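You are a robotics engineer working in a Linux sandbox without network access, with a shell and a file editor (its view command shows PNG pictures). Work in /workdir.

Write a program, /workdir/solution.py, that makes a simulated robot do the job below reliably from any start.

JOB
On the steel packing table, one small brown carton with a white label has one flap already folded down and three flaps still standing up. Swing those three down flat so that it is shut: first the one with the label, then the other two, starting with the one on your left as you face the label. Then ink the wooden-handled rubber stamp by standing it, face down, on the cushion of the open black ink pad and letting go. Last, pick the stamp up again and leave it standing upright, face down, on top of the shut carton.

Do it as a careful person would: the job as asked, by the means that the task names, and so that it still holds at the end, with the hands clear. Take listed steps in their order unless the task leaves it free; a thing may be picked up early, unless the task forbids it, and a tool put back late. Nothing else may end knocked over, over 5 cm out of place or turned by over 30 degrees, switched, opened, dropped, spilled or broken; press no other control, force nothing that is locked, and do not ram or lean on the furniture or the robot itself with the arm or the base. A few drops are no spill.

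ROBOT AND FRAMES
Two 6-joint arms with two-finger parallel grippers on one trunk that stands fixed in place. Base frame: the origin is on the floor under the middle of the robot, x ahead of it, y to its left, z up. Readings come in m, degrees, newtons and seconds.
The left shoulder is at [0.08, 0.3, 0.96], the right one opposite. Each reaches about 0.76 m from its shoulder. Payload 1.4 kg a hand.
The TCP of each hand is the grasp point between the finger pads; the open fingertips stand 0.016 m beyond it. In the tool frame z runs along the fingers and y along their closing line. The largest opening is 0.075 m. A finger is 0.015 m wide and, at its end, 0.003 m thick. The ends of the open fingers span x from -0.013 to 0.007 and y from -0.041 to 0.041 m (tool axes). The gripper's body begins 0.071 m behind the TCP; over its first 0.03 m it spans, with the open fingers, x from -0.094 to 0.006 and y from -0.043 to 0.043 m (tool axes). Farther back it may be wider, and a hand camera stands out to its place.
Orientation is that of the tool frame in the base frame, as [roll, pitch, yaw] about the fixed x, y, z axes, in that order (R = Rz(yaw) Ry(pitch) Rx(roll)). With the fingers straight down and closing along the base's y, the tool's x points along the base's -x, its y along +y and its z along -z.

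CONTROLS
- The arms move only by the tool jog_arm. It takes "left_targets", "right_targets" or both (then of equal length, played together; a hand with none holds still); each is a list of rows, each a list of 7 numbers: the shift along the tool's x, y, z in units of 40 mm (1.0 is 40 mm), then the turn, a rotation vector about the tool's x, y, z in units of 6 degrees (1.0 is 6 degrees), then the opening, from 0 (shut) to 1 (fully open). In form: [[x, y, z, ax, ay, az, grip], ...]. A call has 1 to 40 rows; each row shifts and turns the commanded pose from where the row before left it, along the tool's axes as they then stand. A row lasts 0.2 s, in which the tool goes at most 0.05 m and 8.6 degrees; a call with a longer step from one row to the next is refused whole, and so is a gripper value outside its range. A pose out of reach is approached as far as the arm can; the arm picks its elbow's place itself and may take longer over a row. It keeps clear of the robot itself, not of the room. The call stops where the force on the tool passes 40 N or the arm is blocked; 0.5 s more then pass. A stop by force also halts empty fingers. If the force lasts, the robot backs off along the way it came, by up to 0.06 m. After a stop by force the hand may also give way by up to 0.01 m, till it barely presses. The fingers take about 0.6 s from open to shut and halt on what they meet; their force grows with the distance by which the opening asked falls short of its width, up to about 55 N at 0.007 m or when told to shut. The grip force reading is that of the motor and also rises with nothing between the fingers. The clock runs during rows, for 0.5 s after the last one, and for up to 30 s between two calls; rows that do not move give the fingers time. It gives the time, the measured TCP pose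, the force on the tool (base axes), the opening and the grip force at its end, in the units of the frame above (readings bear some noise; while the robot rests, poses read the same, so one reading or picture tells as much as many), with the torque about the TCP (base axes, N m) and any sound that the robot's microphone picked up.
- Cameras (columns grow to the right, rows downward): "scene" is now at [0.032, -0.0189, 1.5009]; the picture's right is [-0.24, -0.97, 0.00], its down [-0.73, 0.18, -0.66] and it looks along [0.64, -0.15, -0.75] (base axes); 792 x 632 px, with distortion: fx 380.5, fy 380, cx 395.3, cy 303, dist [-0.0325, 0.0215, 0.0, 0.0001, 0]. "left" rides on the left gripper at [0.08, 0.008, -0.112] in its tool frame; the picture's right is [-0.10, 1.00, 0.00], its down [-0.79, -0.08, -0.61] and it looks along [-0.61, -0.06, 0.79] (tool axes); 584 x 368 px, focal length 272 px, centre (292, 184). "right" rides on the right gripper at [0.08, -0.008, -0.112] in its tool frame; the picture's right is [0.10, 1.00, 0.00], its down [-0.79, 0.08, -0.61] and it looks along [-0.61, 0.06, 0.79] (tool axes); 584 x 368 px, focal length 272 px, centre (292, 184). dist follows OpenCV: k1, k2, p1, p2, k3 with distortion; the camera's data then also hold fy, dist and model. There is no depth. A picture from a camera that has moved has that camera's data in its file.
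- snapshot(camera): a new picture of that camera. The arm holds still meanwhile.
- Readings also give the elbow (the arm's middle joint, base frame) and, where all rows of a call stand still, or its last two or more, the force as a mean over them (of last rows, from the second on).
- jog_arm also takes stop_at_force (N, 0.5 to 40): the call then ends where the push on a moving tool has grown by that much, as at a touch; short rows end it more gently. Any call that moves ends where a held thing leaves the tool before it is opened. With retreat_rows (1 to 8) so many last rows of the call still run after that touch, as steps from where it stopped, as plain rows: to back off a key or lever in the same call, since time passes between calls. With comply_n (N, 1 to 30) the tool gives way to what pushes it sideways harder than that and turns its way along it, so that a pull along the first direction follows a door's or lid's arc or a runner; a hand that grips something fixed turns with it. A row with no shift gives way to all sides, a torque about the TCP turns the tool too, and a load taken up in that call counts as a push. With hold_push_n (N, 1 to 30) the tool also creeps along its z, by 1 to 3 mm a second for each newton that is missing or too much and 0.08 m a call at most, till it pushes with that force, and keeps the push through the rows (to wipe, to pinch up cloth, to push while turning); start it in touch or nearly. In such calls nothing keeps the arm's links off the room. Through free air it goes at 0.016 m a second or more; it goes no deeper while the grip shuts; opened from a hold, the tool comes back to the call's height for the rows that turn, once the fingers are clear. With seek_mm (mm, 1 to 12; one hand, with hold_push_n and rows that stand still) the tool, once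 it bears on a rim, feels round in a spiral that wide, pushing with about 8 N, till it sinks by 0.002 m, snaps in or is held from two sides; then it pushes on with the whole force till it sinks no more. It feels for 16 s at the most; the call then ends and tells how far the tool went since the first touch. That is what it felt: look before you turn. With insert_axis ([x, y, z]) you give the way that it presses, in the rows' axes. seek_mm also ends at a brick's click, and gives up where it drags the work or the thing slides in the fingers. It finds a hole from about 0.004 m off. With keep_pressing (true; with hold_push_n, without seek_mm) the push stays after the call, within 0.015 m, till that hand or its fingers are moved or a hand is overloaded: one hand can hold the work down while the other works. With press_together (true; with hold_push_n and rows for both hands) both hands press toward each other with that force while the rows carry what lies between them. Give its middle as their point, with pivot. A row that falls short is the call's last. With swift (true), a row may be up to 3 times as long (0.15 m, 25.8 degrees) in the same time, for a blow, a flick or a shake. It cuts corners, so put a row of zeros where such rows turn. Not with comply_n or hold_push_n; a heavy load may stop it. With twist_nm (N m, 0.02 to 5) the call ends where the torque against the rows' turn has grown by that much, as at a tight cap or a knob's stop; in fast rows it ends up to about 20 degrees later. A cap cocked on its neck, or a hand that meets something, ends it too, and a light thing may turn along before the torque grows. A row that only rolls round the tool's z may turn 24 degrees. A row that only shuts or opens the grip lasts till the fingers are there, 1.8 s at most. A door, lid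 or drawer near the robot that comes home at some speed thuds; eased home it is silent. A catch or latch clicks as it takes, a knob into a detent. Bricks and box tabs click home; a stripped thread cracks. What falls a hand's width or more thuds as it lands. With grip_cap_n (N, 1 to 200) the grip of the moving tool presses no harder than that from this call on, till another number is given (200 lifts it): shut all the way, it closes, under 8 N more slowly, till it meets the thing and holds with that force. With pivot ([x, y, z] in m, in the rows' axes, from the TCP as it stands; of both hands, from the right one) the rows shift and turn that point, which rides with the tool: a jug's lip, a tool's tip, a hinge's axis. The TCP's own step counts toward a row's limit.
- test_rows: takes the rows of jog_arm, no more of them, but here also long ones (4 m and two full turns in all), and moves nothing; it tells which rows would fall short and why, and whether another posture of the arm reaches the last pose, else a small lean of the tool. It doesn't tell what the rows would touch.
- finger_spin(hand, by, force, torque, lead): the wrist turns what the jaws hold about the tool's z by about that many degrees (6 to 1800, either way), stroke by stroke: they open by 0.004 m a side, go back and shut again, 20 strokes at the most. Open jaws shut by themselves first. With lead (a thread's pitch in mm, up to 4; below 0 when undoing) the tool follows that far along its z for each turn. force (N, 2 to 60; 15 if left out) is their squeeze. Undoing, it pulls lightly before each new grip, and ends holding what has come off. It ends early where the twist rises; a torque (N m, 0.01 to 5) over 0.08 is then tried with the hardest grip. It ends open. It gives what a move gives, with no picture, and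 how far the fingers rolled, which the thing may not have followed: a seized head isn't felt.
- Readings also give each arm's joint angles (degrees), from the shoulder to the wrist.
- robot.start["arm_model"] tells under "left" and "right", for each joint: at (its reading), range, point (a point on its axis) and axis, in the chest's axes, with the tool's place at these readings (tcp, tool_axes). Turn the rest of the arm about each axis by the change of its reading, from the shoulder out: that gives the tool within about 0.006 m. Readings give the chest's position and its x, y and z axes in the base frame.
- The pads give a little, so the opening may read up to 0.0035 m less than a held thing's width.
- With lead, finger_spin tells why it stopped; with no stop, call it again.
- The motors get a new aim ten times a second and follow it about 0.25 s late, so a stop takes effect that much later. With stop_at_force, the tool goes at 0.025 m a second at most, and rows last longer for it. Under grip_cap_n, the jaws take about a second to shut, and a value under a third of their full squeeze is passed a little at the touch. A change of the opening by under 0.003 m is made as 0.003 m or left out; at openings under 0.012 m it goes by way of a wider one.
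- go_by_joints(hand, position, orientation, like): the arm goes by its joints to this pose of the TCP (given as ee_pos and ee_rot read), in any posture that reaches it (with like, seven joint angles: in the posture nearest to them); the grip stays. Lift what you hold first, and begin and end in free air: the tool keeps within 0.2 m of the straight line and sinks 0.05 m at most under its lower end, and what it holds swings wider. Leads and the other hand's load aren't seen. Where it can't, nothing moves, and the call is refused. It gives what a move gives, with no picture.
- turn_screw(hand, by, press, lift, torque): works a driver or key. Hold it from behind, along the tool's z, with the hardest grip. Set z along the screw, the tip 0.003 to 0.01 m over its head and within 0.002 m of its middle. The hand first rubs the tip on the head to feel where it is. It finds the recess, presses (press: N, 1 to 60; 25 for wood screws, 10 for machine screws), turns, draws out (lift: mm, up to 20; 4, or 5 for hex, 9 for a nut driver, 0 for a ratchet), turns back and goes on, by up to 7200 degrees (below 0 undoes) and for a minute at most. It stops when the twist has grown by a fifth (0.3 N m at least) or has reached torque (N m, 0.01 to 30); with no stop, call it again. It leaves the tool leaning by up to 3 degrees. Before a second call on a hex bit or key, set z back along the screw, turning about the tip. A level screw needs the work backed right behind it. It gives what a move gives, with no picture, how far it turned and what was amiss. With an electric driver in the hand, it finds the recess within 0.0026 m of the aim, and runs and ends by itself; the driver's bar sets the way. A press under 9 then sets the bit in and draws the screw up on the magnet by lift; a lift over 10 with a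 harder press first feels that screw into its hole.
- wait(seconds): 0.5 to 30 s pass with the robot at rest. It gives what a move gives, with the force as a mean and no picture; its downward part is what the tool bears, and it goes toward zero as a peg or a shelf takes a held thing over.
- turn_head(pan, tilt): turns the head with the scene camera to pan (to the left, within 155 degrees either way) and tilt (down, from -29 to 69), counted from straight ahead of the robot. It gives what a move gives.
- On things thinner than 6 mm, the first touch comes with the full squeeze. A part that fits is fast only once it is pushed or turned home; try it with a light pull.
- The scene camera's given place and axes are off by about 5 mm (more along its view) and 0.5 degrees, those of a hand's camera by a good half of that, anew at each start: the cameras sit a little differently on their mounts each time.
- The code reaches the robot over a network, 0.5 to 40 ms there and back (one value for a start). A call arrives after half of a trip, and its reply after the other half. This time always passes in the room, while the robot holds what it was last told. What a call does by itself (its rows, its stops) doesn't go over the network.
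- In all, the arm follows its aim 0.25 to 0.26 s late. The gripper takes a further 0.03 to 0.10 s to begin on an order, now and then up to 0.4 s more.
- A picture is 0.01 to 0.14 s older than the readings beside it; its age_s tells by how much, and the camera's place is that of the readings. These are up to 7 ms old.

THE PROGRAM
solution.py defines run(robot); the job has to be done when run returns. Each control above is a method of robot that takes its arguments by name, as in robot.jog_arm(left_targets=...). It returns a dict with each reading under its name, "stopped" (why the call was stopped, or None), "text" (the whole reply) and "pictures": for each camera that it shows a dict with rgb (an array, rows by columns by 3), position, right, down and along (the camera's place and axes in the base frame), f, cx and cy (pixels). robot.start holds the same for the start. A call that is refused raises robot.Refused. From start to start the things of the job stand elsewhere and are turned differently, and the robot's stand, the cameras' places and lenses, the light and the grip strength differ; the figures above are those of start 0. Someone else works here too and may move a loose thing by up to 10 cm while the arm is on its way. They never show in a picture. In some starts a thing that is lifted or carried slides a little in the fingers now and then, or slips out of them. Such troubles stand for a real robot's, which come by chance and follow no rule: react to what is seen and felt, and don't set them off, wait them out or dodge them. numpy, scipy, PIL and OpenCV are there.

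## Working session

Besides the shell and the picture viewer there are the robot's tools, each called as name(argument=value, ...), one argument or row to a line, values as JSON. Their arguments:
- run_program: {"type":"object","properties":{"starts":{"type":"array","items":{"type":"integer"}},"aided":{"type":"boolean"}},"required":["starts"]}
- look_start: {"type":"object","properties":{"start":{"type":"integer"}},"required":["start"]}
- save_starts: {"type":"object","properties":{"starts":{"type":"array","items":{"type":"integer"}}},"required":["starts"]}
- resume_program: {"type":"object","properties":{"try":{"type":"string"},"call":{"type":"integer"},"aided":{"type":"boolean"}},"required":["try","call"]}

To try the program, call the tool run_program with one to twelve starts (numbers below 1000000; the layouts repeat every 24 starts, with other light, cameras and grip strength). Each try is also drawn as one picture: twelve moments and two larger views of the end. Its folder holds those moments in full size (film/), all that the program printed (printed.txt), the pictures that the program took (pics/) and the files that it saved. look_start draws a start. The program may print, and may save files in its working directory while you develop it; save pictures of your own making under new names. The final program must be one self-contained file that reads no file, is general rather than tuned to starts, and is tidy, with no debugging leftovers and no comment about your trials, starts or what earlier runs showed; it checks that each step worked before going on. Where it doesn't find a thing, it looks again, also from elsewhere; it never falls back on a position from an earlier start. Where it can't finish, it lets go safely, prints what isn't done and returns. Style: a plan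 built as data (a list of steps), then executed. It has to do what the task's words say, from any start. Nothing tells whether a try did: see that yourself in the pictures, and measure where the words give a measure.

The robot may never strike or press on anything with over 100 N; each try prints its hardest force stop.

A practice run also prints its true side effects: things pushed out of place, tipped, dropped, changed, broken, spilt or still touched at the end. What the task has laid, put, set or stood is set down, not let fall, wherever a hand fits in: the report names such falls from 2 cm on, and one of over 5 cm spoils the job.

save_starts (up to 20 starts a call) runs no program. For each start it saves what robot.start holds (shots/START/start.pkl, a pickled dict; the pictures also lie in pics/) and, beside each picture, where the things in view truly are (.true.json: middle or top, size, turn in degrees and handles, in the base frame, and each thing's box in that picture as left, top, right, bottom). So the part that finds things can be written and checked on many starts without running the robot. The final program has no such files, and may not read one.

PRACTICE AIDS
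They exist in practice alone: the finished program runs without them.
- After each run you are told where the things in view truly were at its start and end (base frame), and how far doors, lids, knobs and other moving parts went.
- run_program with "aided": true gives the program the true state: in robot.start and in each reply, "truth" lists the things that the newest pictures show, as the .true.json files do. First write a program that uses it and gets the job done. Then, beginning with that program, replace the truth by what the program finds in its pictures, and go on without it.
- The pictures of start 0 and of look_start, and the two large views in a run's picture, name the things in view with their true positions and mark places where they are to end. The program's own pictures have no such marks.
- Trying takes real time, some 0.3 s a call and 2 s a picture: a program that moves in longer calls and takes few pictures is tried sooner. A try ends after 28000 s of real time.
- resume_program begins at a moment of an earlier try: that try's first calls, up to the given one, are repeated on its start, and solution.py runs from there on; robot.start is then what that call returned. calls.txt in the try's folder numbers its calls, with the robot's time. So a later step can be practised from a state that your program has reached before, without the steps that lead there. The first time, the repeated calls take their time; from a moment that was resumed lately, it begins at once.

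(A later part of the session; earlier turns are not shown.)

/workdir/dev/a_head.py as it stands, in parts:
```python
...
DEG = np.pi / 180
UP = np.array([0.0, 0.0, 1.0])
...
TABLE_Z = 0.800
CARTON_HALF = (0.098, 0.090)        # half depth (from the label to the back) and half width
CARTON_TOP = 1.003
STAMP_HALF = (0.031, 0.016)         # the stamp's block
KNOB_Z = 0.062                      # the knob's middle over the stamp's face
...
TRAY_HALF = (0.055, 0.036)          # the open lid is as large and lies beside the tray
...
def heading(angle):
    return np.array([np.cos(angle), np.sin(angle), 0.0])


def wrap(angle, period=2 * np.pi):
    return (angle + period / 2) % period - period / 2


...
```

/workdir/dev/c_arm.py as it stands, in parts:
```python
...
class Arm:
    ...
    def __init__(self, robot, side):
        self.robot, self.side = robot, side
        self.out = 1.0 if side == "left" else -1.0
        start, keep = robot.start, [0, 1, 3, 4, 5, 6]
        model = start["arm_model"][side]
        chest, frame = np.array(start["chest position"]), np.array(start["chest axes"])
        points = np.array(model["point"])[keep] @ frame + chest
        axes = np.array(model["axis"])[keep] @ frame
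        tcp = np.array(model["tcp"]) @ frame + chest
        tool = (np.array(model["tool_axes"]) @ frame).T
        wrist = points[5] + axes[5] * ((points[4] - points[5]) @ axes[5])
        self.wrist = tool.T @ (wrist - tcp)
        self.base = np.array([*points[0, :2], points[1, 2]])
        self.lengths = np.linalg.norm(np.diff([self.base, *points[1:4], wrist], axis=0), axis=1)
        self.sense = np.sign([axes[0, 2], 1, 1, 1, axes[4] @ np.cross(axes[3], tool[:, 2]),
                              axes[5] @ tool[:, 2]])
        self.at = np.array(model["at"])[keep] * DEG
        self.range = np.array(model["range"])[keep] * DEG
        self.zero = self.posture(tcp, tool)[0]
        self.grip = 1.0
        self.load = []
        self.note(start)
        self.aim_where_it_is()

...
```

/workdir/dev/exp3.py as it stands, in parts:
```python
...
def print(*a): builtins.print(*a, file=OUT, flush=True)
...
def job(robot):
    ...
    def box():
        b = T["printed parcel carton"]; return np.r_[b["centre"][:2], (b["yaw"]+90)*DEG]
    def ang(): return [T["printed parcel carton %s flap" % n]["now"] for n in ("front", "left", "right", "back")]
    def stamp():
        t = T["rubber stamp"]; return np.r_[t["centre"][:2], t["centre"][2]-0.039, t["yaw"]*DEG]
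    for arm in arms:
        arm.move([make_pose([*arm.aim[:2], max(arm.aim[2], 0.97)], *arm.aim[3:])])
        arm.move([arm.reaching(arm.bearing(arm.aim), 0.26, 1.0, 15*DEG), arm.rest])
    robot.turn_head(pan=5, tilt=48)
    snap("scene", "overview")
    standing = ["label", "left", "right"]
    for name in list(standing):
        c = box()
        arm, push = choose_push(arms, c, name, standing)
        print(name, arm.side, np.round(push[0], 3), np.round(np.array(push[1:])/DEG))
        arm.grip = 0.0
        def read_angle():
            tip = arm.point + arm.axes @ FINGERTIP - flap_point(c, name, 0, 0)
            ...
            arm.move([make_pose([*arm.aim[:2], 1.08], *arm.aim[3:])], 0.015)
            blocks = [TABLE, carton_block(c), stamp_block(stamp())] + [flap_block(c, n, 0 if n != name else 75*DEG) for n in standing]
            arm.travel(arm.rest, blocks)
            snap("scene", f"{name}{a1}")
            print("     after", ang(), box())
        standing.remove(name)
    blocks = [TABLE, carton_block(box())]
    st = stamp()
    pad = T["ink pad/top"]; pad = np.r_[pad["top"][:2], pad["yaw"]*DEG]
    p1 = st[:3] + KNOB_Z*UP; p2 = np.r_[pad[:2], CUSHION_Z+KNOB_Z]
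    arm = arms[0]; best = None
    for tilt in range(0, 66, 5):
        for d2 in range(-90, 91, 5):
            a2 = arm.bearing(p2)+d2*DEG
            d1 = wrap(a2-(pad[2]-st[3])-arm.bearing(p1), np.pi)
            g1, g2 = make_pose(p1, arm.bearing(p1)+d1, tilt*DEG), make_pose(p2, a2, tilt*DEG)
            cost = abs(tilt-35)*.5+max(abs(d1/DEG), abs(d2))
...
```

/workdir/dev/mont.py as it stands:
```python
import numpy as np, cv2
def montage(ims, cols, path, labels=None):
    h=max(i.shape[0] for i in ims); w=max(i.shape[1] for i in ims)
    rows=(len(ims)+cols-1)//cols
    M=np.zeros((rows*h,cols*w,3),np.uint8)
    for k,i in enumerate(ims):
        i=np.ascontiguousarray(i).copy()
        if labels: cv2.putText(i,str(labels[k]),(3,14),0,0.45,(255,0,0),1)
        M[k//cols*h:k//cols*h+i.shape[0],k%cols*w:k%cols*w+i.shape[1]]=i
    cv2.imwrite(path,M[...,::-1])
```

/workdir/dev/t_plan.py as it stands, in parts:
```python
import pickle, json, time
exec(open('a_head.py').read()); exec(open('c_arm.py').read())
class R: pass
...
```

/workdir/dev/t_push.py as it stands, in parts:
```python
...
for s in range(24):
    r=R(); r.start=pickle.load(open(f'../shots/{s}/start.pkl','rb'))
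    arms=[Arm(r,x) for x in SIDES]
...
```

View /workdir/pics/z.png

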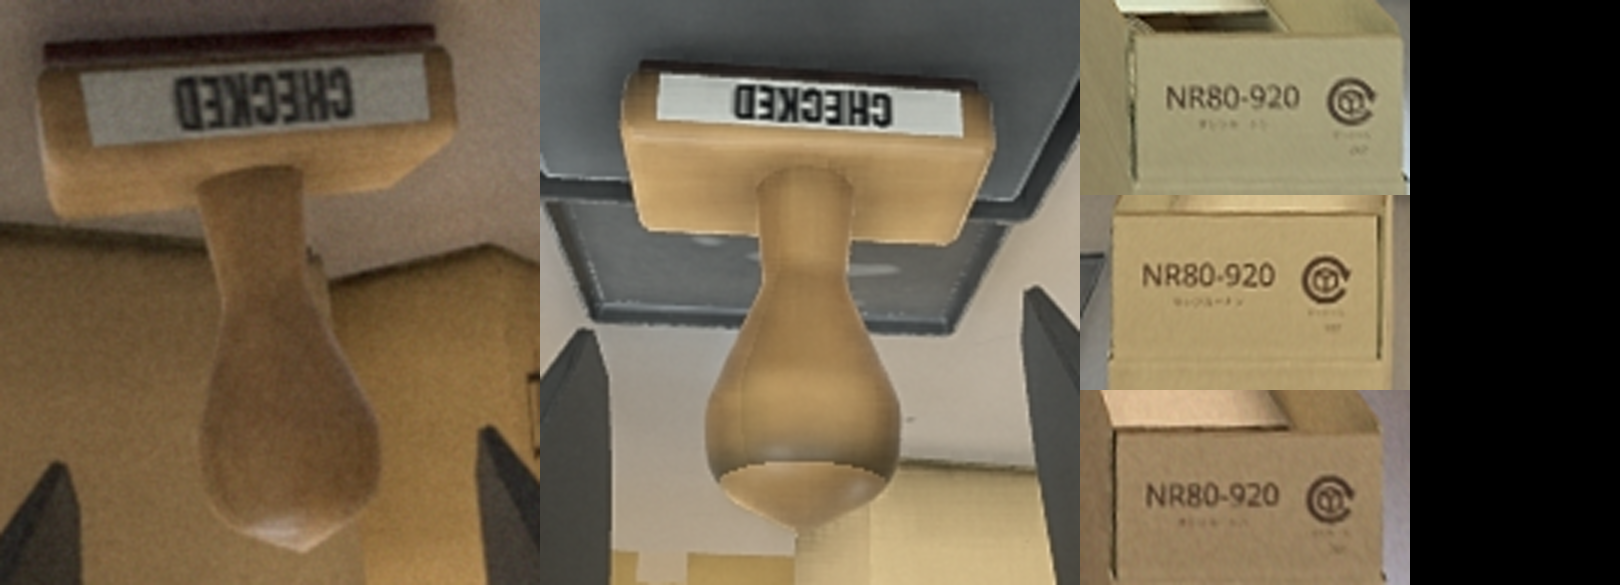

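```bash
cd /workdir/dev; cat > b_vision.py <<'E'

# ---------------------------------------------------------------- shapes
# A thing's place is [x, y, z, yaw, pitch, roll]; its shape is a list of convex parts.

def axes_of(place):
    return Rotation.from_euler("ZYX", np.asarray(place)[..., 3:]).as_matrix()


def put(place, points):
    return np.asarray(points) @ axes_of(place).T + place[:3]


def level(x, y, z, yaw):
    return np.array([x, y, z, yaw, 0.0, 0.0])


def slab(half, low, high, y=0.0):
    return np.array([[a * half[0], y + b * half[1], z]
                     for a in (-1, 1) for b in (-1, 1) for z in (low, high)])


def lathe(*rings):
    return np.array([radius * heading(a) + z * UP for z, radius in rings for a in np.arange(0, 360, 15) * DEG])


STAMP_SHAPE = [
    np.vstack([slab((0.029, 0.014), 0.0, 0.004), slab((0.031, 0.0145), 0.005, 0.020),
               slab((0.0295, 0.016), 0.005, 0.020), slab((0.0295, 0.0145), 0.004, 0.0215)]),
    lathe((0.0215, 0.0085), (0.040, 0.0065)),
    lathe((0.040, 0.0065), (0.0585, 0.0145), (0.0635, 0.0152), (0.0715, 0.0122), (0.078, 0.0)),
]
PAD_SHAPE = [slab(TRAY_HALF, 0.0, 0.016), slab(TRAY_HALF, 0.0, 0.005, 2 * TRAY_HALF[1])]

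# Each flap: the way from the carton's middle to its hinge (carton frame: x away from the label,
# y to the left as one faces it), the hinge's distance and height, half its width, its length.
FLAPS = {
    "label": dict(out=(-1, 0, 0), offset=0.096, height=0.199, half=0.087, length=0.096),
    "left": dict(out=(0, 1, 0), offset=0.088, height=0.202, half=0.097, length=0.094),
    "right": dict(out=(0, -1, 0), offset=0.088, height=0.202, half=0.097, length=0.094),
    "back": dict(out=(1, 0, 0), offset=0.096, height=0.199, half=0.087, length=0.096),
}


def on_flap(name, angle, radius, along):
    """Points of a flap in the carton's frame; at angle 0 it stands, at 90 degrees it is shut."""
    flap = FLAPS[name]
    out = np.array(flap["out"], float)
    radius, along = np.asarray(radius)[..., None], np.asarray(along)[..., None]
    return ((flap["offset"] - radius * np.sin(angle)) * out
            + (flap["height"] + radius * np.cos(angle)) * UP + along * np.cross(UP, out))


def flap_corners(name, angle):
    flap = FLAPS[name]
    return on_flap(name, angle, flap["length"] * np.array([0, 1, 1, 0]), flap["half"] * np.array([-1, -1, 1, 1]))


def carton_shape(standing):
    """The carton with those flaps standing."""
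    return [slab(CARTON_HALF, 0.0, CARTON_HEIGHT)] + [flap_corners(name, 0.0) for name in standing]


# ---------------------------------------------------------------- seeing

def ramp(value, low, high):
    return np.clip((value - low) / (high - low), 0.0, 1.0)


def colour_step(a, b):
    """How unlike two colours (lightness, warmth, redness) are."""
    return np.linalg.norm((a - b) * np.float32([0.6, 1.0, 2.0]), axis=-1)


def any_edge(inside, outside, ahead, behind):
    step = np.maximum(colour_step(inside, outside) - 0.7 * colour_step(ahead, behind), 0.0)
    return step / (step + 0.12)


def brown_edge(inside, outside, ahead, behind):
    """The rim of wood or card."""
    brown = ramp(inside[..., 1], 0.15, 0.4) * ramp(inside[..., 1] - outside[..., 1], -0.3, 0.0)
    return any_edge(inside, outside, ahead, behind) * (0.25 + 0.75 * brown)


def black_edge(inside, outside, ahead, behind):
    """The rim of a black thing on a lighter ground."""
    step = np.maximum(outside[..., 0] - inside[..., 0] - 0.7 * np.abs(ahead - behind)[..., 0], 0.0)
    return step / (step + 0.2) * ramp(inside[..., 1], 0.5, 0.3)


class View:
    """A picture with its camera; shapes are found by laying their outlines over it."""

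    def __init__(self, picture):
        light = np.log(picture["rgb"].astype(np.float32) + 12)
        red, green, blue = np.moveaxis(light, -1, 0)
        self.colours = np.dstack([light.mean(-1), red - blue, red - green])
        self.blurred = {}
        self.open = np.ones(red.shape, np.float32)
        self.place = np.array(picture["position"])
        self.axes = np.array([picture["right"], picture["down"], picture["along"]])
        self.focal = np.array([picture["f"], picture.get("fy", picture["f"])])
        self.centre = np.array([picture["cx"], picture["cy"]])
        self.k1, self.k2 = picture.get("dist", (0.0, 0.0))[:2]
        self.random = np.random.default_rng(0)

    def project(self, points):
        local = (points - self.place) @ self.axes.T
        flat = local[..., :2] / np.maximum(local[..., 2:], 0.01)
        r2 = np.minimum((flat ** 2).sum(-1, keepdims=True), 3.0)
        return flat * (1 + self.k1 * r2 + self.k2 * r2 ** 2) * self.focal + self.centre

    @staticmethod
    def read(image, pixels, border=cv2.BORDER_REPLICATE):
        grid = pixels.reshape(-1, pixels.shape[-2], 2).astype(np.float32)
        return cv2.remap(image, grid, None, cv2.INTER_LINEAR, borderMode=border).reshape(
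            pixels.shape[:-1] + image.shape[2:])

    def colour(self, pixels, blur=0.6):
        if blur not in self.blurred:
            self.blurred[blur] = cv2.GaussianBlur(self.colours, (0, 0), blur)
        return self.read(self.blurred[blur], pixels)

    def hide(self, place=None, shape=(), balls=()):
        """From now on leave out what lies behind this shape or these balls (x, y, z, radius)."""
        for part in shape:
            hull = cv2.convexHull(np.round(self.project(put(place, part))).astype(np.int32))
            cv2.fillConvexPoly(self.open, hull, 0.0)
            cv2.polylines(self.open, [hull], True, 0.0, 3)
        for *centre, radius in balls:
            depth = (centre - self.place) @ self.axes[2]
            if depth > radius:
                pixel = tuple(int(v) for v in self.project(np.array(centre)))
                cv2.circle(self.open, pixel, int(self.focal[0] * radius / depth), 0.0, -1)

    def trace(self, corners, pixels, count):
        """Evenly spread points on a line through the corners, with its normals in the picture."""
        sides = np.diff(pixels, axis=0)
        lengths = np.linalg.norm(sides, axis=1) + 1e-9
        ends = np.cumsum(lengths)
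        marks = (np.arange(count) + 0.5) * ends[-1] / count
        i = np.searchsorted(ends, marks)
        share = (1 - (ends[i] - marks) / lengths[i])[:, None]
        normals = (sides / lengths[:, None])[i, ::-1] * [1, -1]
        return corners[i] + share * (corners[i + 1] - corners[i]), normals

    def outline(self, place, shape, count=100, lines=()):
        """Points (in the thing's frame) on its silhouette and on `lines`, with outward normals."""
        rims = []
        for part in shape:
            pixels = self.project(put(place, part))
            order = cv2.convexHull(pixels.astype(np.float32), returnPoints=False)[:, 0]
            order = np.r_[order, order[0]]
            rims.append((part[order], pixels[order]))
        rims += [(line, self.project(put(place, line))) for line in lines]
        lengths = np.array([np.linalg.norm(np.diff(pixels, axis=0), axis=1).sum() for _, pixels in rims])
        found = []
        for k, (corners, pixels) in enumerate(rims):
            points, normals = self.trace(corners, pixels, int(count * lengths[k] / lengths.sum()) + 1)
            beyond = self.project(put(place, points)) + 1.2 * normals
            free = np.ones(len(points), bool)
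            for j, (_, other) in enumerate(rims[:len(shape)] if k < len(shape) else []):
                if j != k:
                    outward = np.diff(other, axis=0)[:, ::-1] * [1, -1]
                    free &= (((beyond[:, None] - other[:-1]) * outward).sum(-1) > 0).any(axis=1)
            found.append((points[free], normals[free]))
        return [np.vstack(column) for column in zip(*found)]

    def match(self, places, outline, edge, width, unseen=0.3):
        """For each place, how well the picture shows the outline there (0 to 1)."""
        points, normals = outline
        pixels = self.project(points @ axes_of(places).transpose(0, 2, 1) + places[:, None, :3])
        across, along = width * normals, width * normals[:, ::-1] * [1, -1]
        merit = edge(*(self.colour(pixels + way, width / 2) for way in (-across, across, along, -along)))
        seen = self.read(self.open, pixels, cv2.BORDER_CONSTANT)
        return (merit * seen + unseen * (1 - seen)).mean(axis=1)

    def fit(self, guess, spread, shape, edge, widths=(3.0, 2.0, 1.3), lines=()):
        """The best place for a shape about `spread` from a guess, and its match."""
        spread = np.array(spread, float)
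        free = spread > 0
        best, cover = np.array(guess, float), np.diag(spread[free] ** 2)
        for width in widths:
            outline = self.outline(best, shape, 160, lines)
            for _ in range(7):
                places = np.tile(best, (250, 1))
                places[1:, free] = self.random.multivariate_normal(best[free], cover, 249)
                doubt = 0.004 * (((places - guess)[:, free] / spread[free]) ** 2).sum(axis=1)
                elite = places[np.argsort(doubt - self.match(places, outline, edge, width))[:20]]
                moves = (elite - best)[:, free]
                cover = 0.25 * cover + 0.75 * moves.T @ moves / len(moves)
                best = elite[:8].mean(axis=0)
            cover = cover + np.diag((0.1 * spread[free]) ** 2)
        return best, self.match(best[None], self.outline(best, shape, 160, lines), edge, widths[-1])[0]

    def sweep(self, region, step, stances, shape, edge, width, likely, keep=4):
        """The best few places apart from each other in a region (x and y ranges) of the table.

        `stances` are places at the origin; `likely` picks the spots worth trying."""
        tile = np.arange(-0.06 + step / 2, 0.06, step)
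        tile = np.array([[x, y, 0, 0, 0, 0] for x in tile for y in tile])
        found = []
        for x in np.arange(region[0] + 0.06, region[1] + 0.06, 0.12):
            for y in np.arange(region[2] + 0.06, region[3] + 0.06, 0.12):
                for stance in stances:
                    places = tile + stance + [x, y, 0, 0, 0, 0]
                    places = places[likely(places)]
                    if len(places):
                        outline = self.outline(places.mean(axis=0), shape, 70)
                        merit = self.match(places, outline, edge, width)
                        found.append((merit.max(), places[merit.argmax()]))
        best = []
        for _, place in sorted(found, key=lambda item: -item[0]):
            if len(best) < keep and all(np.linalg.norm(place[:2] - other[:2]) > 0.02 for other in best):
                best.append(place)
        return best

    def shows(self, places, points, test):
        """For each place, the share of the thing's points whose colour passes the test."""
        pixels = self.project(np.array(points) @ axes_of(places).transpose(0, 2, 1) + places[:, None, :3])
        seen = self.read(self.open, pixels, cv2.BORDER_CONSTANT)
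        return (test(self.colour(pixels)) * seen).sum(axis=1) / np.maximum(seen.sum(axis=1), 0.3 * len(points))

E
python3 - <<'E'
s=open('a_head.py').read()
s=s.replace('CARTON_TOP = 1.003','CARTON_HEIGHT = 0.202')
open('a_head.py','w').write(s)
E
cat > common.py <<'E'
import pickle, json, time, glob, sys
from mont import montage
exec(open('a_head.py').read()); exec(open('b_vision.py').read())
def logs(pattern='../runs/00[45]_start*/log.pkl'):
    for f in sorted(glob.glob(pattern)):
        for e in pickle.load(open(f,'rb')):
            yield f.split('/')[-2], e
def tr_carton(T):
    b=T['printed parcel carton']; return level(*b['centre'][:2],0.8,(b['yaw']+90)*DEG)
def tr_stamp(T):
    t=T['rubber stamp']; return level(*t['centre'][:2],t['centre'][2]-0.039,t['yaw']*DEG)
def tr_pad(T):
    if 'ink pad/top' in T: t=T['ink pad/top']; return level(*t['top'][:2],0.8,t['yaw']*DEG)
    t=T['ink pad']; y=t['yaw']*DEG; c=np.array(t['centre'])-0.036*heading(y+np.pi/2); return level(*c[:2],0.8,y)
def tr_flaps(T): return [T["printed parcel carton %s flap" % n]["now"] for n in ("front", "left", "right", "back")]
def shots():
    for d in sorted(glob.glob('../shots/*'),key=lambda d:int(d.split('/')[-1])):
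        st=pickle.load(open(d+'/start.pkl','rb')); T={}
        for c in ['scene','left','right']:
            for t in json.load(open(f'{d}/pics/000_{c}.true.json'))['things']: T[t['name']+('/top' if 'top' in t else '')]=t
        yield int(d.split('/')[-1]), st, T
def draw(pic,items,centre,half,zoom):
    v=View(pic); c=np.round(v.project(np.array(centre))).astype(int)
    im=cv2.copyMakeBorder(pic['rgb'],400,400,400,400,cv2.BORDER_CONSTANT)[c[1]-half+400:c[1]+half+400,c[0]-half+400:c[0]+half+400]
    im=cv2.resize(im,None,fx=zoom,fy=zoom,interpolation=cv2.INTER_CUBIC)
    for place,shape,*lines in items:
        p,n=v.outline(place,shape,120,*lines)
        for q in (v.project(put(place,p))-c+half+0.5)*zoom-0.5: cv2.circle(im,(int(round(q[0])),int(round(q[1]))),1,(0,255,0),-1)
    return im
E
cat > t_hand.py <<'E'
exec(open('common.py').read())
ims=[];lab=[]
for run,e in logs():
    if e['cam']=='scene' or not e['label'].endswith(('pre7','_at')): continue
    v=View(e['pic']); g=tr_stamp(e['truth']); t=time.time()
    p,m=v.fit(g,[0.012,0.012,0.015,6*DEG,4*DEG,4*DEG],STAMP_SHAPE,brown_edge,(10,6,3.5,2,1.3))
    k=put(p,[0,0,KNOB_Z])-put(g,[0,0,KNOB_Z])
    print(run,e['label'],'%.2f'%m,(k*1000).round(1),((p-g)[3:]/DEG).round(1),'%.1fs'%(time.time()-t))
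    ims.append(draw(e['pic'],[(p,STAMP_SHAPE)],put(p,[0,0,0.04]),100,1.1)); lab.append(run[4:]+e['label'])
montage(ims,7,'../pics/z.png',lab)
E
python3 t_hand.py
```

```text
004_start2 pad_pre7 0.46 [ 11.7  -8.3 -21.9] [ 0.9 -4.1 -3.1] 0.4s
004_start2 pad_at 0.49 [ 16.8  -8.7 -15.9] [ -2.6  -5.6 -10. ] 0.4s
004_start2 top_pre7 0.52 [  8.5  -3.2 -18.9] [-1.1 -2.9 -3.9] 0.4s
004_start2 top_at 0.39 [ 19.2  -2.4 -13.6] [ 4.  -1.7 -8. ] 0.4s
005_start0 pad_pre7 0.45 [ 25.1  -4.1 -24. ] [ 2.5 -0.5  1.6] 0.4s
005_start0 pad_at 0.44 [ 14.9   0.1 -11.6] [-0.4  2.2 -1.5] 0.4s
005_start0 top_pre7 0.44 [12.9  6.6  1.3] [-5.6 -2.2  7.3] 0.3s
005_start0 top_at 0.45 [ 5.7  6.4 -1.6] [-0.8  1.1  0.9] 0.3s
005_start1 pad_pre7 0.49 [ 9.5 -8.1  8.3] [-0.  -2.1  3. ] 0.3s
005_start1 pad_at 0.56 [ 9.2  1.7 -1.3] [-0.2  3.6  4.1] 0.3s
005_start1 top_pre7 0.50 [ 9.7 -6.8 19.4] [ 0.2  1.7 -5.5] 0.3s
005_start1 top_at 0.47 [11.9 -7.9  9. ] [ 0.4  1.6 -7.8] 0.3s
005_start10 pad_pre7 0.51 [ 13.6  -4.5 -17. ] [-2.8 -0.2 -0.7] 0.4s
005_start10 pad_at 0.45 [ 9.7  1.6 -9.3] [-3.  -0.8 -0.5] 0.4s
005_start10 top_pre7 0.44 [ 19.3 -10.3  -4.9] [-3.5 -5.5 -2.4] 0.3s
005_start10 top_at 0.36 [ 9.  -4.6  0.4] [-1.8 -4.8 -5.5] 0.4s
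005_start19 pad_pre7 0.53 [25.6 10.3  1.7] [-2.3  1.8 -7.9] 0.5s
005_start19 pad_at 0.48 [ 0.9 -2.1  6.9] [-0.4  2.6  1.4] 0.4s
005_start19 top_pre7 0.56 [26.  -8.3 -6.1] [ 1.3 -0.1 -3.5] 0.3s
005_start19 top_at 0.50 [ 9.  -9.   1.3] [ 1.6  2.8 -1.8] 0.3s
005_start22 pad_pre7 0.39 [  9.6 -18.  -30.1] [-2.   2.4  3.6] 0.3s
005_start22 pad_at 0.35 [  7.2 -16.6 -18.2] [-2.7  1.4  4.9] 0.3s
005_start22 top_pre7 0.46 [ 0.3 -1.3  0.6] [-2.2  3.3 13.5] 0.3s
005_start22 top_at 0.45 [ 0.7 -3.8 -3. ] [-3.1  3.2 -0.9] 0.3s
005_start3 pad_pre7 0.51 [12.4  2.5 13.5] [ 0.4 -3.2 -4.7] 0.3s
005_start3 pad_at 0.56 [19.3  5.4  2. ] [-1.2  2.  -4.9] 0.3s
005_start3 top_pre7 0.50 [19.4  0.2 10. ] [ 1.6 -4.6 -5.8] 0.3s
005_start3 top_at 0.40 [23.9  1.1  6.1] [-4.1 -3.2 -2.1] 0.3s
```

View /workdir/pics/z.png

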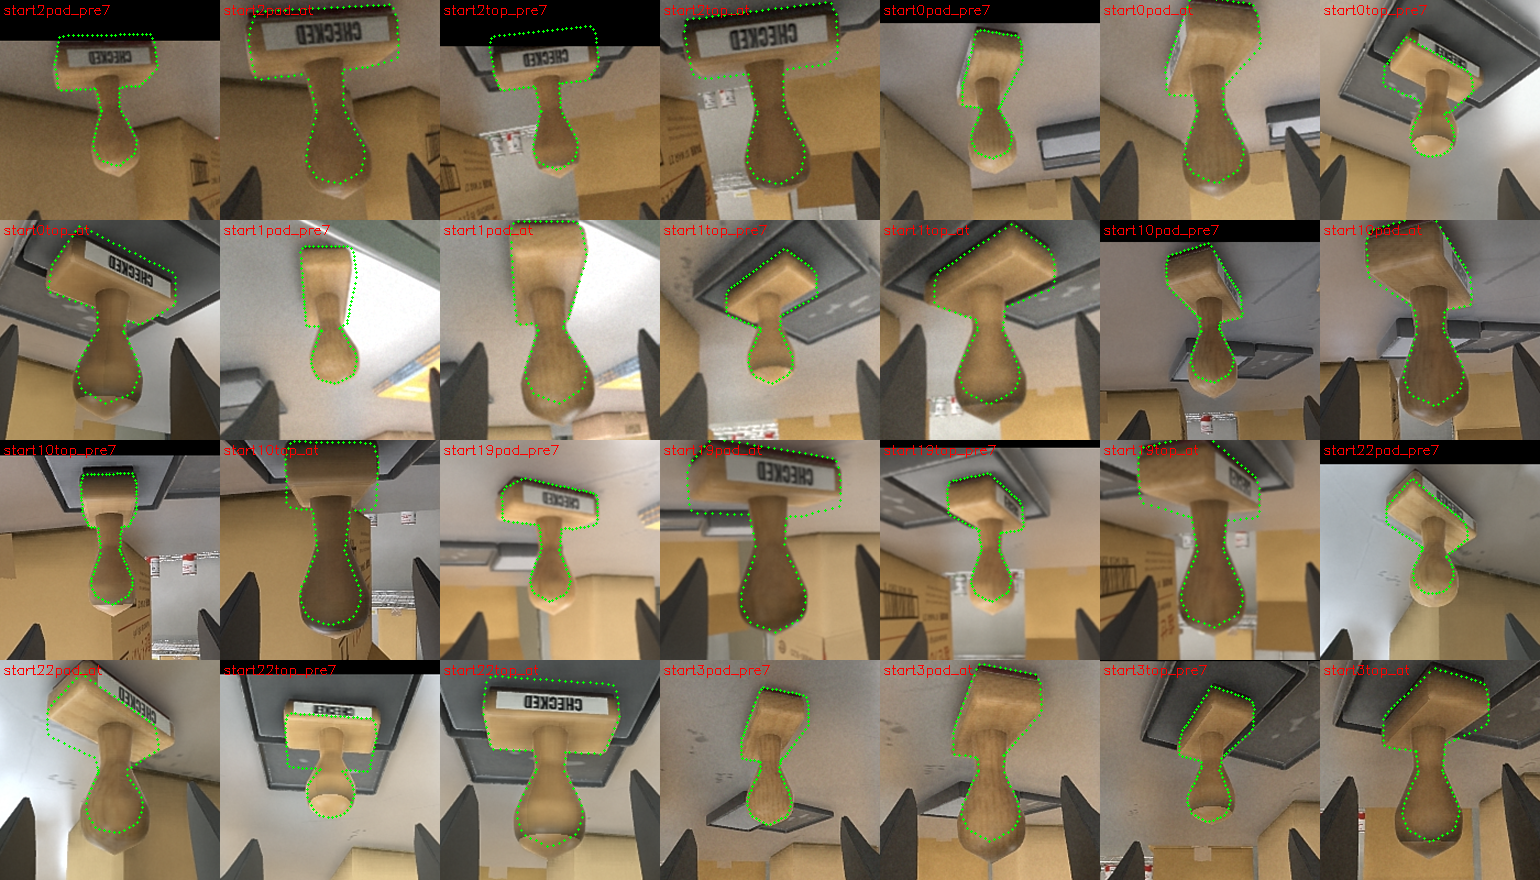

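```bash
cd /workdir/dev; cat > t_shape.py <<'E'
exec(open('common.py').read())
def mk(q):
    rx,ry,rz,bz,bev,r0,z1,r1,z2,r2,z3,r3,z4,r4,z5,r5=q
    return [np.vstack([slab((rx,ry),0,rz),slab((0.031,0.016-bev),rz+bev,bz-bev),slab((0.031-bev,0.016),rz+bev,bz-bev),slab((0.031-bev,0.016-bev),rz,bz)]),
      lathe((bz,r0),(z1,r1)), lathe((z1,r1),(z2,r2),(z3,r3),(z4,r4),(z5,r5),(0.078,0))]
q=np.array([0.029,0.014,0.0035,0.0165,0.001,0.009,0.034,0.007,0.054,0.0142,0.060,0.0155,0.066,0.0148,0.071,0.0125])
D=[]
for run,e in logs():
    if e['cam']=='scene' or not e['label'].endswith(('pre7','_at')): continue
    v=View(e['pic']); g=tr_stamp(e['truth'])
    p,m=v.fit(g,[0.012,0.012,0.015,6*DEG,4*DEG,4*DEG],mk(q),brown_edge,(10,6,3.5,2,1.3))
    D.append([v,p,m,e,run,g])
print(np.mean([d[2] for d in D]))
for it in range(5):
    def cost(q):
        S=mk(q); return -np.mean([d[0].match(d[1][None],d[0].outline(d[1],S,300),brown_edge,2.0 if it<2 else 1.3)[0] for d in D])
    c=cost(q)
    for st in (0.0008,0.0003):
      for i in range(len(q)):
        for sg in (1,-1):
            q2=q.copy(); q2[i]+=sg*st; c2=cost(q2)
            if c2<c: q,c=q2,c2; break
    for d in D: d[1],d[2]=d[0].fit(d[1],[0.004,0.004,0.004,3*DEG,2*DEG,2*DEG],mk(q),brown_edge,(3.5,2,1.3))
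    print(np.mean([d[2] for d in D]),(q*1000).round(1))
montage([draw(d[3]['pic'],[(d[1],mk(q))],put(d[1],[0,0,0.04]),100,1.1) for d in D],7,'../pics/z.png',['%.2f'%d[2] for d in D])
E
python3 t_shape.py
```

```text
0.5492303
0.58063793 [29.3 13.5  4.3 16.   1.3  9.  34.8  6.7 54.8 14.2 60.  16.  66.8 15.6
 71.5 12.8]
0.5914704 [29.3 13.5  4.6 16.   1.6  9.5 34.8  6.7 54.8 14.2 59.2 16.  67.6 15.6
 71.5 12.8]
0.59376055 [29.3 13.2  3.8 16.   1.9  9.2 35.1  6.7 54.5 14.2 58.9 16.  67.6 15.6
 71.8 12.8]
0.59314567 [29.3 13.2  3.8 16.   1.9  8.9 34.8  6.7 54.5 14.2 58.9 16.  67.6 15.6
 71.8 12.8]
0.5932334 [29.3 13.2  3.8 16.   1.9  8.9 34.8  6.7 54.5 14.2 58.9 16.  67.1 15.6
 71.8 12.8]
```

View /workdir/pics/z.png

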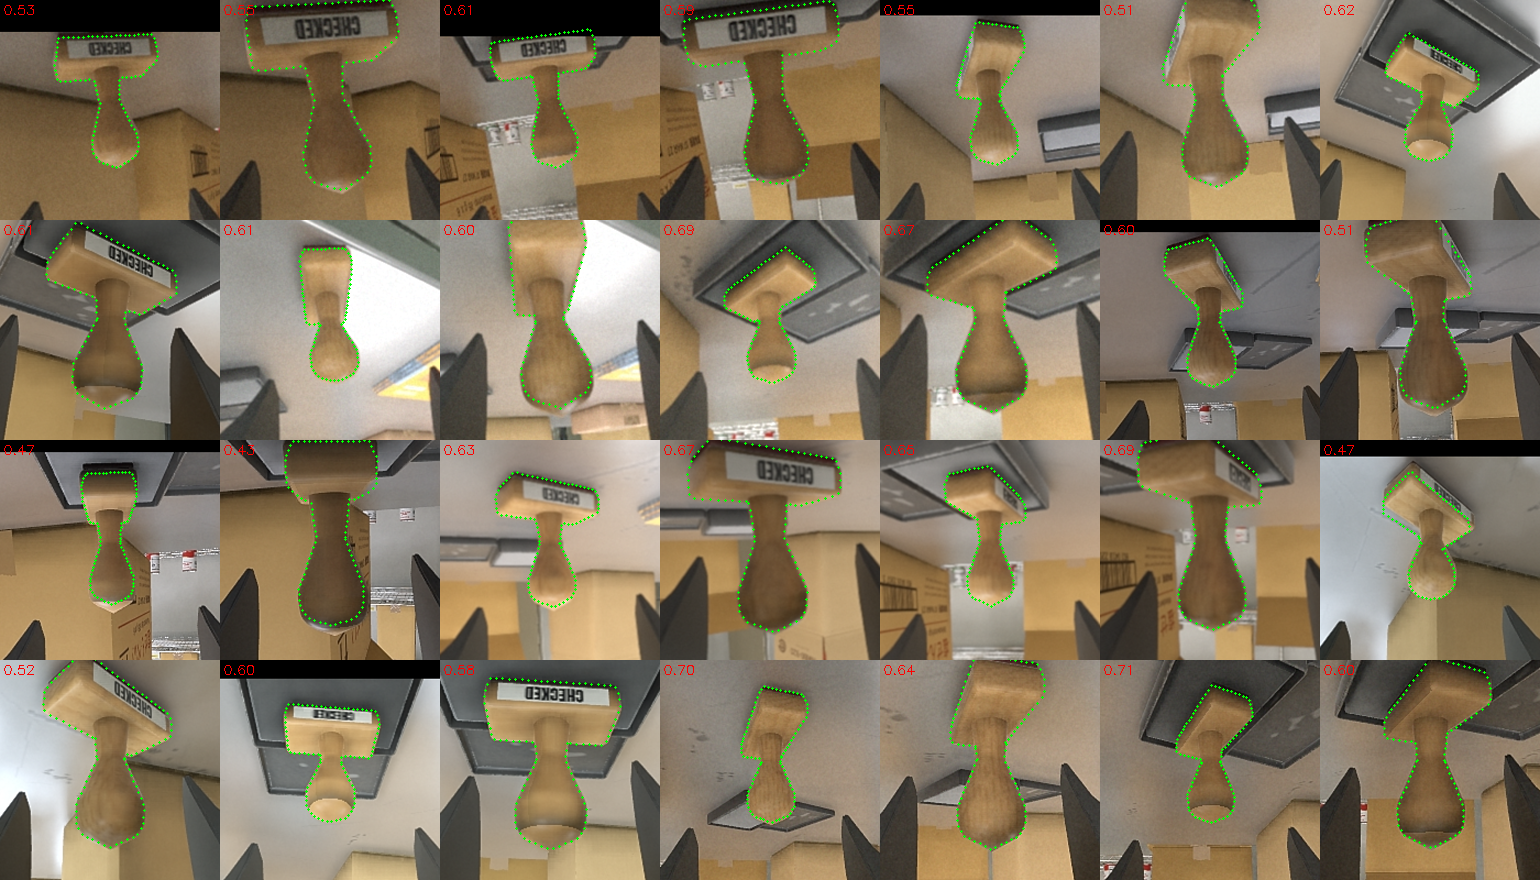

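```bash
cd /workdir/dev; python3 - <<'E'
s=open('b_vision.py').read()
a=s.index('STAMP_SHAPE = ['); b=s.index('PAD_SHAPE')
s=s[:a]+'''STAMP_SHAPE = [
    np.vstack([slab((0.029, 0.0135), 0.0, 0.004), slab((0.031, 0.0142), 0.0055, 0.0145),
               slab((0.0292, 0.016), 0.0055, 0.0145), slab((0.0292, 0.0142), 0.004, 0.016)]),
    lathe((0.016, 0.009), (0.035, 0.0067)),
    lathe((0.035, 0.0067), (0.0585, 0.0158), (0.0665, 0.0156), (0.0718, 0.0128), (0.078, 0.0)),
]
'''+s[b:]
a=s.index('    def fit(self'); b=s.index('    def sweep(')
s=s[:a]+'''    def fit(self, guess, spread, shape, edge, widths=(3.0, 2.0, 1.3), lines=(), tries=2):
        """The best place for a shape about `spread` from a guess, and its match."""
        spread = np.array(spread, float)
        free = spread > 0

        def rate(places, outline, width):
            doubt = 0.003 * (((places - guess)[:, free] / spread[free]) ** 2).sum(axis=1)
            return self.match(places, outline, edge, width) - doubt

        def climb(best, reach, widths):
            cover = np.diag((reach * spread[free]) ** 2)
            for width in widths:
                outline = self.outline(best, shape, 160, lines)
                for _ in range(6):
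                    places = np.tile(best, (200, 1))
                    places[1:, free] = self.random.multivariate_normal(best[free], cover, 199)
                    elite = places[np.argsort(-rate(places, outline, width))[:20]]
                    moves = (elite - best)[:, free]
                    cover = 0.25 * cover + 0.75 * moves.T @ moves / len(moves)
                    best = elite[:8].mean(axis=0)
                cover = cover + np.diag((0.1 * spread[free]) ** 2)
            return rate(best[None], self.outline(best, shape, 320, lines), widths[-1])[0], best

        found = [climb(np.array(guess, float), 1.0, widths[k % 2:]) for k in range(tries)]
        if free[:3].all():
            best = max(found, key=lambda item: item[0])[1]
            depth = np.r_[best[:3] - self.place, 0, 0, 0]
            found += [climb(best + share * depth, 0.2, widths[-3:]) for share in (-0.05, 0.0, 0.05)]
        best = max(found, key=lambda item: item[0])[1]
        return best, self.match(best[None], self.outline(best, shape, 320, lines), edge, widths[-1])[0]

'''+s[b:]
s+='''
WORK_AREA = (0.28, 0.92, -0.52, 0.68)


def is_brown(colour):
    return (colour[..., 1] > 0.27) & (colour[..., 1] < 1.05)


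def carton_lines(standing):
    """The carton's creases that show besides its silhouette."""
    x, y = CARTON_HALF
    rim = np.array([[-x, y, CARTON_HEIGHT], [-x, -y, CARTON_HEIGHT]])
    back = np.array([[x, -0.06, CARTON_HEIGHT], [x, 0.06, CARTON_HEIGHT]])
    return [] if "label" in standing else [rim, back]


def fit_carton(view, guess, standing, spread=0.006):
    return view.fit(guess, [spread, spread, 0, 4 * spread, 0, 0], carton_shape(standing), brown_edge,
                    lines=carton_lines(standing))


def find_carton(view, standing):
    shape = carton_shape(standing)
    front = [[-CARTON_HALF[0], y, z] for y in (-0.07, 0, 0.07) for z in (0.02, 0.1, 0.18)]
    table = [[-CARTON_HALF[0] - 0.05, y, 0] for y in (-0.07, 0, 0.07)]

    def likely(places):
        return (view.shows(places, front, is_brown) > 0.7) & (view.shows(places, table, is_brown) < 0.7)

    stances = [level(0, 0, TABLE_Z, yaw) for yaw in np.arange(-30, 31, 7.5) * DEG]
    guesses = view.sweep((0.38, 0.86, -0.48, 0.48), 0.008, stances, shape, brown_edge, 3.0, likely, 3)
    return sorted((fit_carton(view, guess, standing) for guess in guesses), key=lambda item: -item[1])


def find_pad(view):
    face = [[x, y, 0.01] for x in (-0.04, 0, 0.04) for y in (-0.02, 0.02, 0.055, 0.09)]
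    dark = np.percentile(view.colours[..., 0], 50) - 0.2

    def likely(places):
        return view.shows(places, face, lambda colour: (colour[..., 0] < dark) & (colour[..., 1] < 0.35)) > 0.7

    stances = [level(0, 0, TABLE_Z, yaw) for yaw in np.arange(0, 360, 10) * DEG]
    guesses = view.sweep(WORK_AREA, 0.006, stances, PAD_SHAPE, black_edge, 2.5, likely, 5)
    return sorted((fit_pad(view, guess) for guess in guesses), key=lambda item: -item[1])


def fit_pad(view, guess):
    return view.fit(guess, [0.005, 0.005, 0, 4 * DEG, 0, 0], PAD_SHAPE, black_edge, (2.5, 1.8, 1.3))


def find_stamp(view, height=TABLE_Z):
    wood = [[0, 0, KNOB_Z], [0.018, 0, 0.016], [-0.018, 0, 0.016], [0, 0, 0.04]]

    def likely(places):
        return view.shows(places, wood, is_brown) > 0.7

    stances = [level(0, 0, height, yaw) for yaw in np.arange(0, 180, 15) * DEG]
    guesses = view.sweep(WORK_AREA, 0.004, stances, STAMP_SHAPE, brown_edge, 2.0, likely, 4)
    return sorted((view.fit(guess, [0.004, 0.004, 0, 8 * DEG, 0, 0], STAMP_SHAPE, brown_edge, (2.0, 1.5, 1.1))
                   for guess in guesses), key=lambda item: -item[1])
'''
open('b_vision.py','w').write(s)
E
cat > t_hand.py <<'E'
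exec(open('common.py').read())
prev=None
for run,e in logs():
    if e['cam']=='scene' or not e['label'].endswith(('pre7','_at')): continue
    v=View(e['pic']); g=tr_stamp(e['truth']); t=time.time()
    K=[];M=[]
    for k in range(3):
        g2=g+np.r_[v.random.normal(0,0.006,2),0,v.random.normal(0,0.05),0,0]
        p,m=v.fit(g2,[0.014,0.014,0.018,6*DEG,5*DEG,5*DEG],STAMP_SHAPE,brown_edge,(10,6,3.5,2,1.3),tries=4)
        K.append((put(p,[0,0,KNOB_Z])-put(g,[0,0,KNOB_Z]))*1000); M.append(m)
    print(run[4:],e['label'],np.round(M,2),K[np.argmax(M)].round(0),np.ptp(K,axis=0).round(1),'%.1fs'%((time.time()-t)/3))
E
python3 t_hand.py
cat > t_scene.py <<'E'
exec(open('common.py').read())
def show(tag,v,T):
    t=time.time(); o=[tag]
    def rep(n,R,tr,per):
        p,m=R[0]; o.append('%s %.2f/%.2f %s %.0f'%(n,m,max([0]+[b for a,b in R if np.linalg.norm(a[:2]-p[:2])>0.02]),((p-tr)[:2]*1000).round().astype(int),wrap(p[3]-tr[3],per)/DEG)); return p
    c=rep('C',find_carton(v,['label','left','right']),tr_carton(T),2*np.pi)
    v.hide(c,carton_shape(['label','left','right']))
    rep('P',find_pad(v),tr_pad(T),2*np.pi); rep('S',find_stamp(v),tr_stamp(T),np.pi)
    print(*o,'%.1fs'%(time.time()-t),sep=' | ')
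for run,e in logs():
    if e['label']=='overview': show(run,View(e['pic']),e['truth'])
for s,st,T in shots():
    if s in (0,2,4,9,11,12,13,14,15,16,18,19,23): show(s,View(st['pictures']['scene']),T)
E
python3 t_scene.py
```

```text
start2 pad_pre7 [0.53 0.53 0.53] [  8.  -6. -14.] [0.2 0.1 0.1] 1.9s
start2 pad_at [0.56 0.56 0.56] [  7.  -2. -12.] [0.2 0.1 0. ] 1.6s
start2 top_pre7 [0.6 0.6 0.6] [ 14.  -3. -14.] [0.2 0.1 0.1] 1.9s
start2 top_at [0.59 0.59 0.59] [15. -1. -9.] [0.3 0.1 0.1] 2.2s
start0 pad_pre7 [0.54 0.54 0.54] [ 7. -0. -7.] [0.3 0.1 0.1] 2.0s
start0 pad_at [0.52 0.52 0.52] [ 5.  2. -4.] [0.2 0.  0.2] 1.9s
start0 top_pre7 [0.62 0.62 0.62] [6. 3. 4.] [0.1 0.1 0.1] 1.5s
start0 top_at [0.61 0.61 0.6 ] [2. 4. 6.] [0.4 0.2 0.1] 1.8s
start1 pad_pre7 [0.6 0.6 0.6] [12. -6.  6.] [0.3 0.2 0.2] 1.2s
start1 pad_at [0.59 0.59 0.59] [ 3. -2.  6.] [0.1 0.  0. ] 1.3s
start1 top_pre7 [0.69 0.69 0.69] [ 8. -6. 20.] [0.2 0.  0.3] 1.2s
start1 top_at [0.67 0.67 0.67] [ 1. -6. 17.] [0.1 0.1 0. ] 1.2s
start10 pad_pre7 [0.61 0.61 0.61] [-4. -3. -3.] [0.3 0.  0.3] 1.2s
start10 pad_at [0.57 0.54 0.57] [-3.  2. -1.] [4.5 0.4 0.3] 1.5s
start10 top_pre7 [0.47 0.47 0.47] [ 18. -10.  -2.] [0.4 0.1 0.1] 1.5s
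start10 top_at [0.44 0.44 0.44] [ 8. -3.  1.] [0.4 0.2 0. ] 1.8s
start19 pad_pre7 [0.64 0.63 0.64] [6. 0. 9.] [3.1 1.6 1.5] 1.7s
start19 pad_at [0.67 0.67 0.67] [ 1. -3.  7.] [0.1 0.  0. ] 1.7s
start19 top_pre7 [0.65 0.65 0.65] [ 7. -5.  3.] [0.3 0.1 0.2] 1.8s
start19 top_at [0.69 0.69 0.69] [ 5. -8.  3.] [0.1 0.  0. ] 2.1s
start22 pad_pre7 [0.47 0.47 0.47] [  5.  -8. -13.] [0.2 1.1 0.8] 1.9s
start22 pad_at [0.54 0.54 0.54] [ 1. -2. -5.] [0.1 0.4 0.1] 1.9s
start22 top_pre7 [0.6 0.6 0.6] [ 3. -1. -1.] [0.2 0.  0.2] 1.3s
start22 top_at [0.58 0.58 0.58] [-0. -5.  2.] [0.1 0.  0.1] 1.3s
start3 pad_pre7 [0.69 0.69 0.69] [15.  4. 13.] [0.7 0.1 0.3] 1.6s
start3 pad_at [0.62 0.62 0.62] [ 6.  3. 12.] [0.2 0.  0. ] 1.8s
start3 top_pre7 [0.71 0.71 0.71] [14.  2. 13.] [0.2 0.  0.1] 2.0s
start3 top_at [0.59 0.59 0.59] [10. -1. 13.] [0.  0.  0.1] 2.2s
004_start2 | C 0.39/0.37 [-12  -8] -1 | P 0.65/0.46 [-19 -11] 1 | S 0.54/0.44 [-17  -9] -3 | 14.2s
005_start0 | C 0.27/0.27 [334 122] -1 | P 0.72/0.64 [ -2 -12] -1 | S 0.35/0.34 [ 11 363] -60 | 11.5s
005_start1 | C 0.52/0.23 [ 6 -4] -0 | P 0.55/0.55 [62 37] -180 | S 0.69/0.39 [ 3 -3] 1 | 10.3s
005_start10 | C 0.48/0.27 [-8  5] -0 | P 0.64/0.47 [-12   6] -0 | S 0.60/0.41 [-12   5] -3 | 10.2s
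005_start19 | C 0.54/0.25 [5 0] 0 | P 0.62/0.48 [ 1 -1] -0 | S 0.58/0.40 [ 3 -1] 0 | 10.8s
005_start22 | C 0.53/0.29 [1 1] -1 | P 0.65/0.51 [3 4] -0 | S 0.74/0.41 [-1  3] 2 | 11.1s
005_start3 | C 0.52/0.29 [4 0] 0 | P 0.53/0.49 [5 0] 0 | S 0.66/0.36 [ 3 -1] 4 | 10.5s
0 | C 0.27/0.23 [340 207] -9 | P 0.71/0.61 [ -6 -11] -0 | S 0.34/0.32 [-67 365] -60 | 11.6s
2 | C 0.40/0.32 [-13  -8] -0 | P 0.66/0.47 [-19 -11] 1 | S 0.53/0.45 [-18  -9] -3 | 10.9s
4 | C 0.45/0.25 [14  2] -0 | P 0.66/0.57 [10 -2] 1 | S 0.60/0.40 [10 -2] -2 | 12.2s
9 | C 0.55/0.36 [-2  5] 1 | P 0.68/0.49 [-2  1] 0 | S 0.49/0.38 [-1  1] -4 | 11.3s
11 | C 0.49/0.31 [-7  4] -1 | P 0.61/0.48 [-11   5] -1 | S 0.69/0.42 [-11   3] -1 | 11.7s
12 | C 0.52/0.31 [ 9 -1] -0 | P 0.68/0.52 [ 9 -1] -1 | S 0.39/0.30 [ 421 -474] -6 | 9.9s
13 | C 0.51/0.28 [4 8] 0 | P 0.56/0.41 [4 8] 0 | S 0.71/0.46 [6 6] -1 | 12.6s
14 | C 0.53/0.29 [5 0] 0 | P 0.66/0.64 [76  4] 180 | S 0.70/0.43 [4 2] -1 | 12.4s
15 | C 0.50/0.29 [-3 12] -0 | P 0.65/0.58 [-2 14] 0 | S 0.62/0.43 [-2 12] -1 | 14.2s
16 | C 0.50/0.29 [ 6 -6] -0 | P 0.66/0.59 [ 4 -6] 1 | S 0.65/0.43 [ 4 -7] -3 | 11.2s
18 | C 0.45/0.39 [3 4] 0 | P 0.55/0.39 [-1  3] -0 | S 0.67/0.40 [-1  2] 3 | 11.5s
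19 | C 0.55/0.28 [ 5 -2] -1 | P 0.62/0.47 [ 2 -2] 0 | S 0.57/0.42 [ 3 -2] 1 | 12.0s
23 | C 0.46/0.23 [12 -5] 0 | P 0.64/0.44 [12 -2] -1 | S 0.65/0.42 [10 -2] 3 | 13.0s
```

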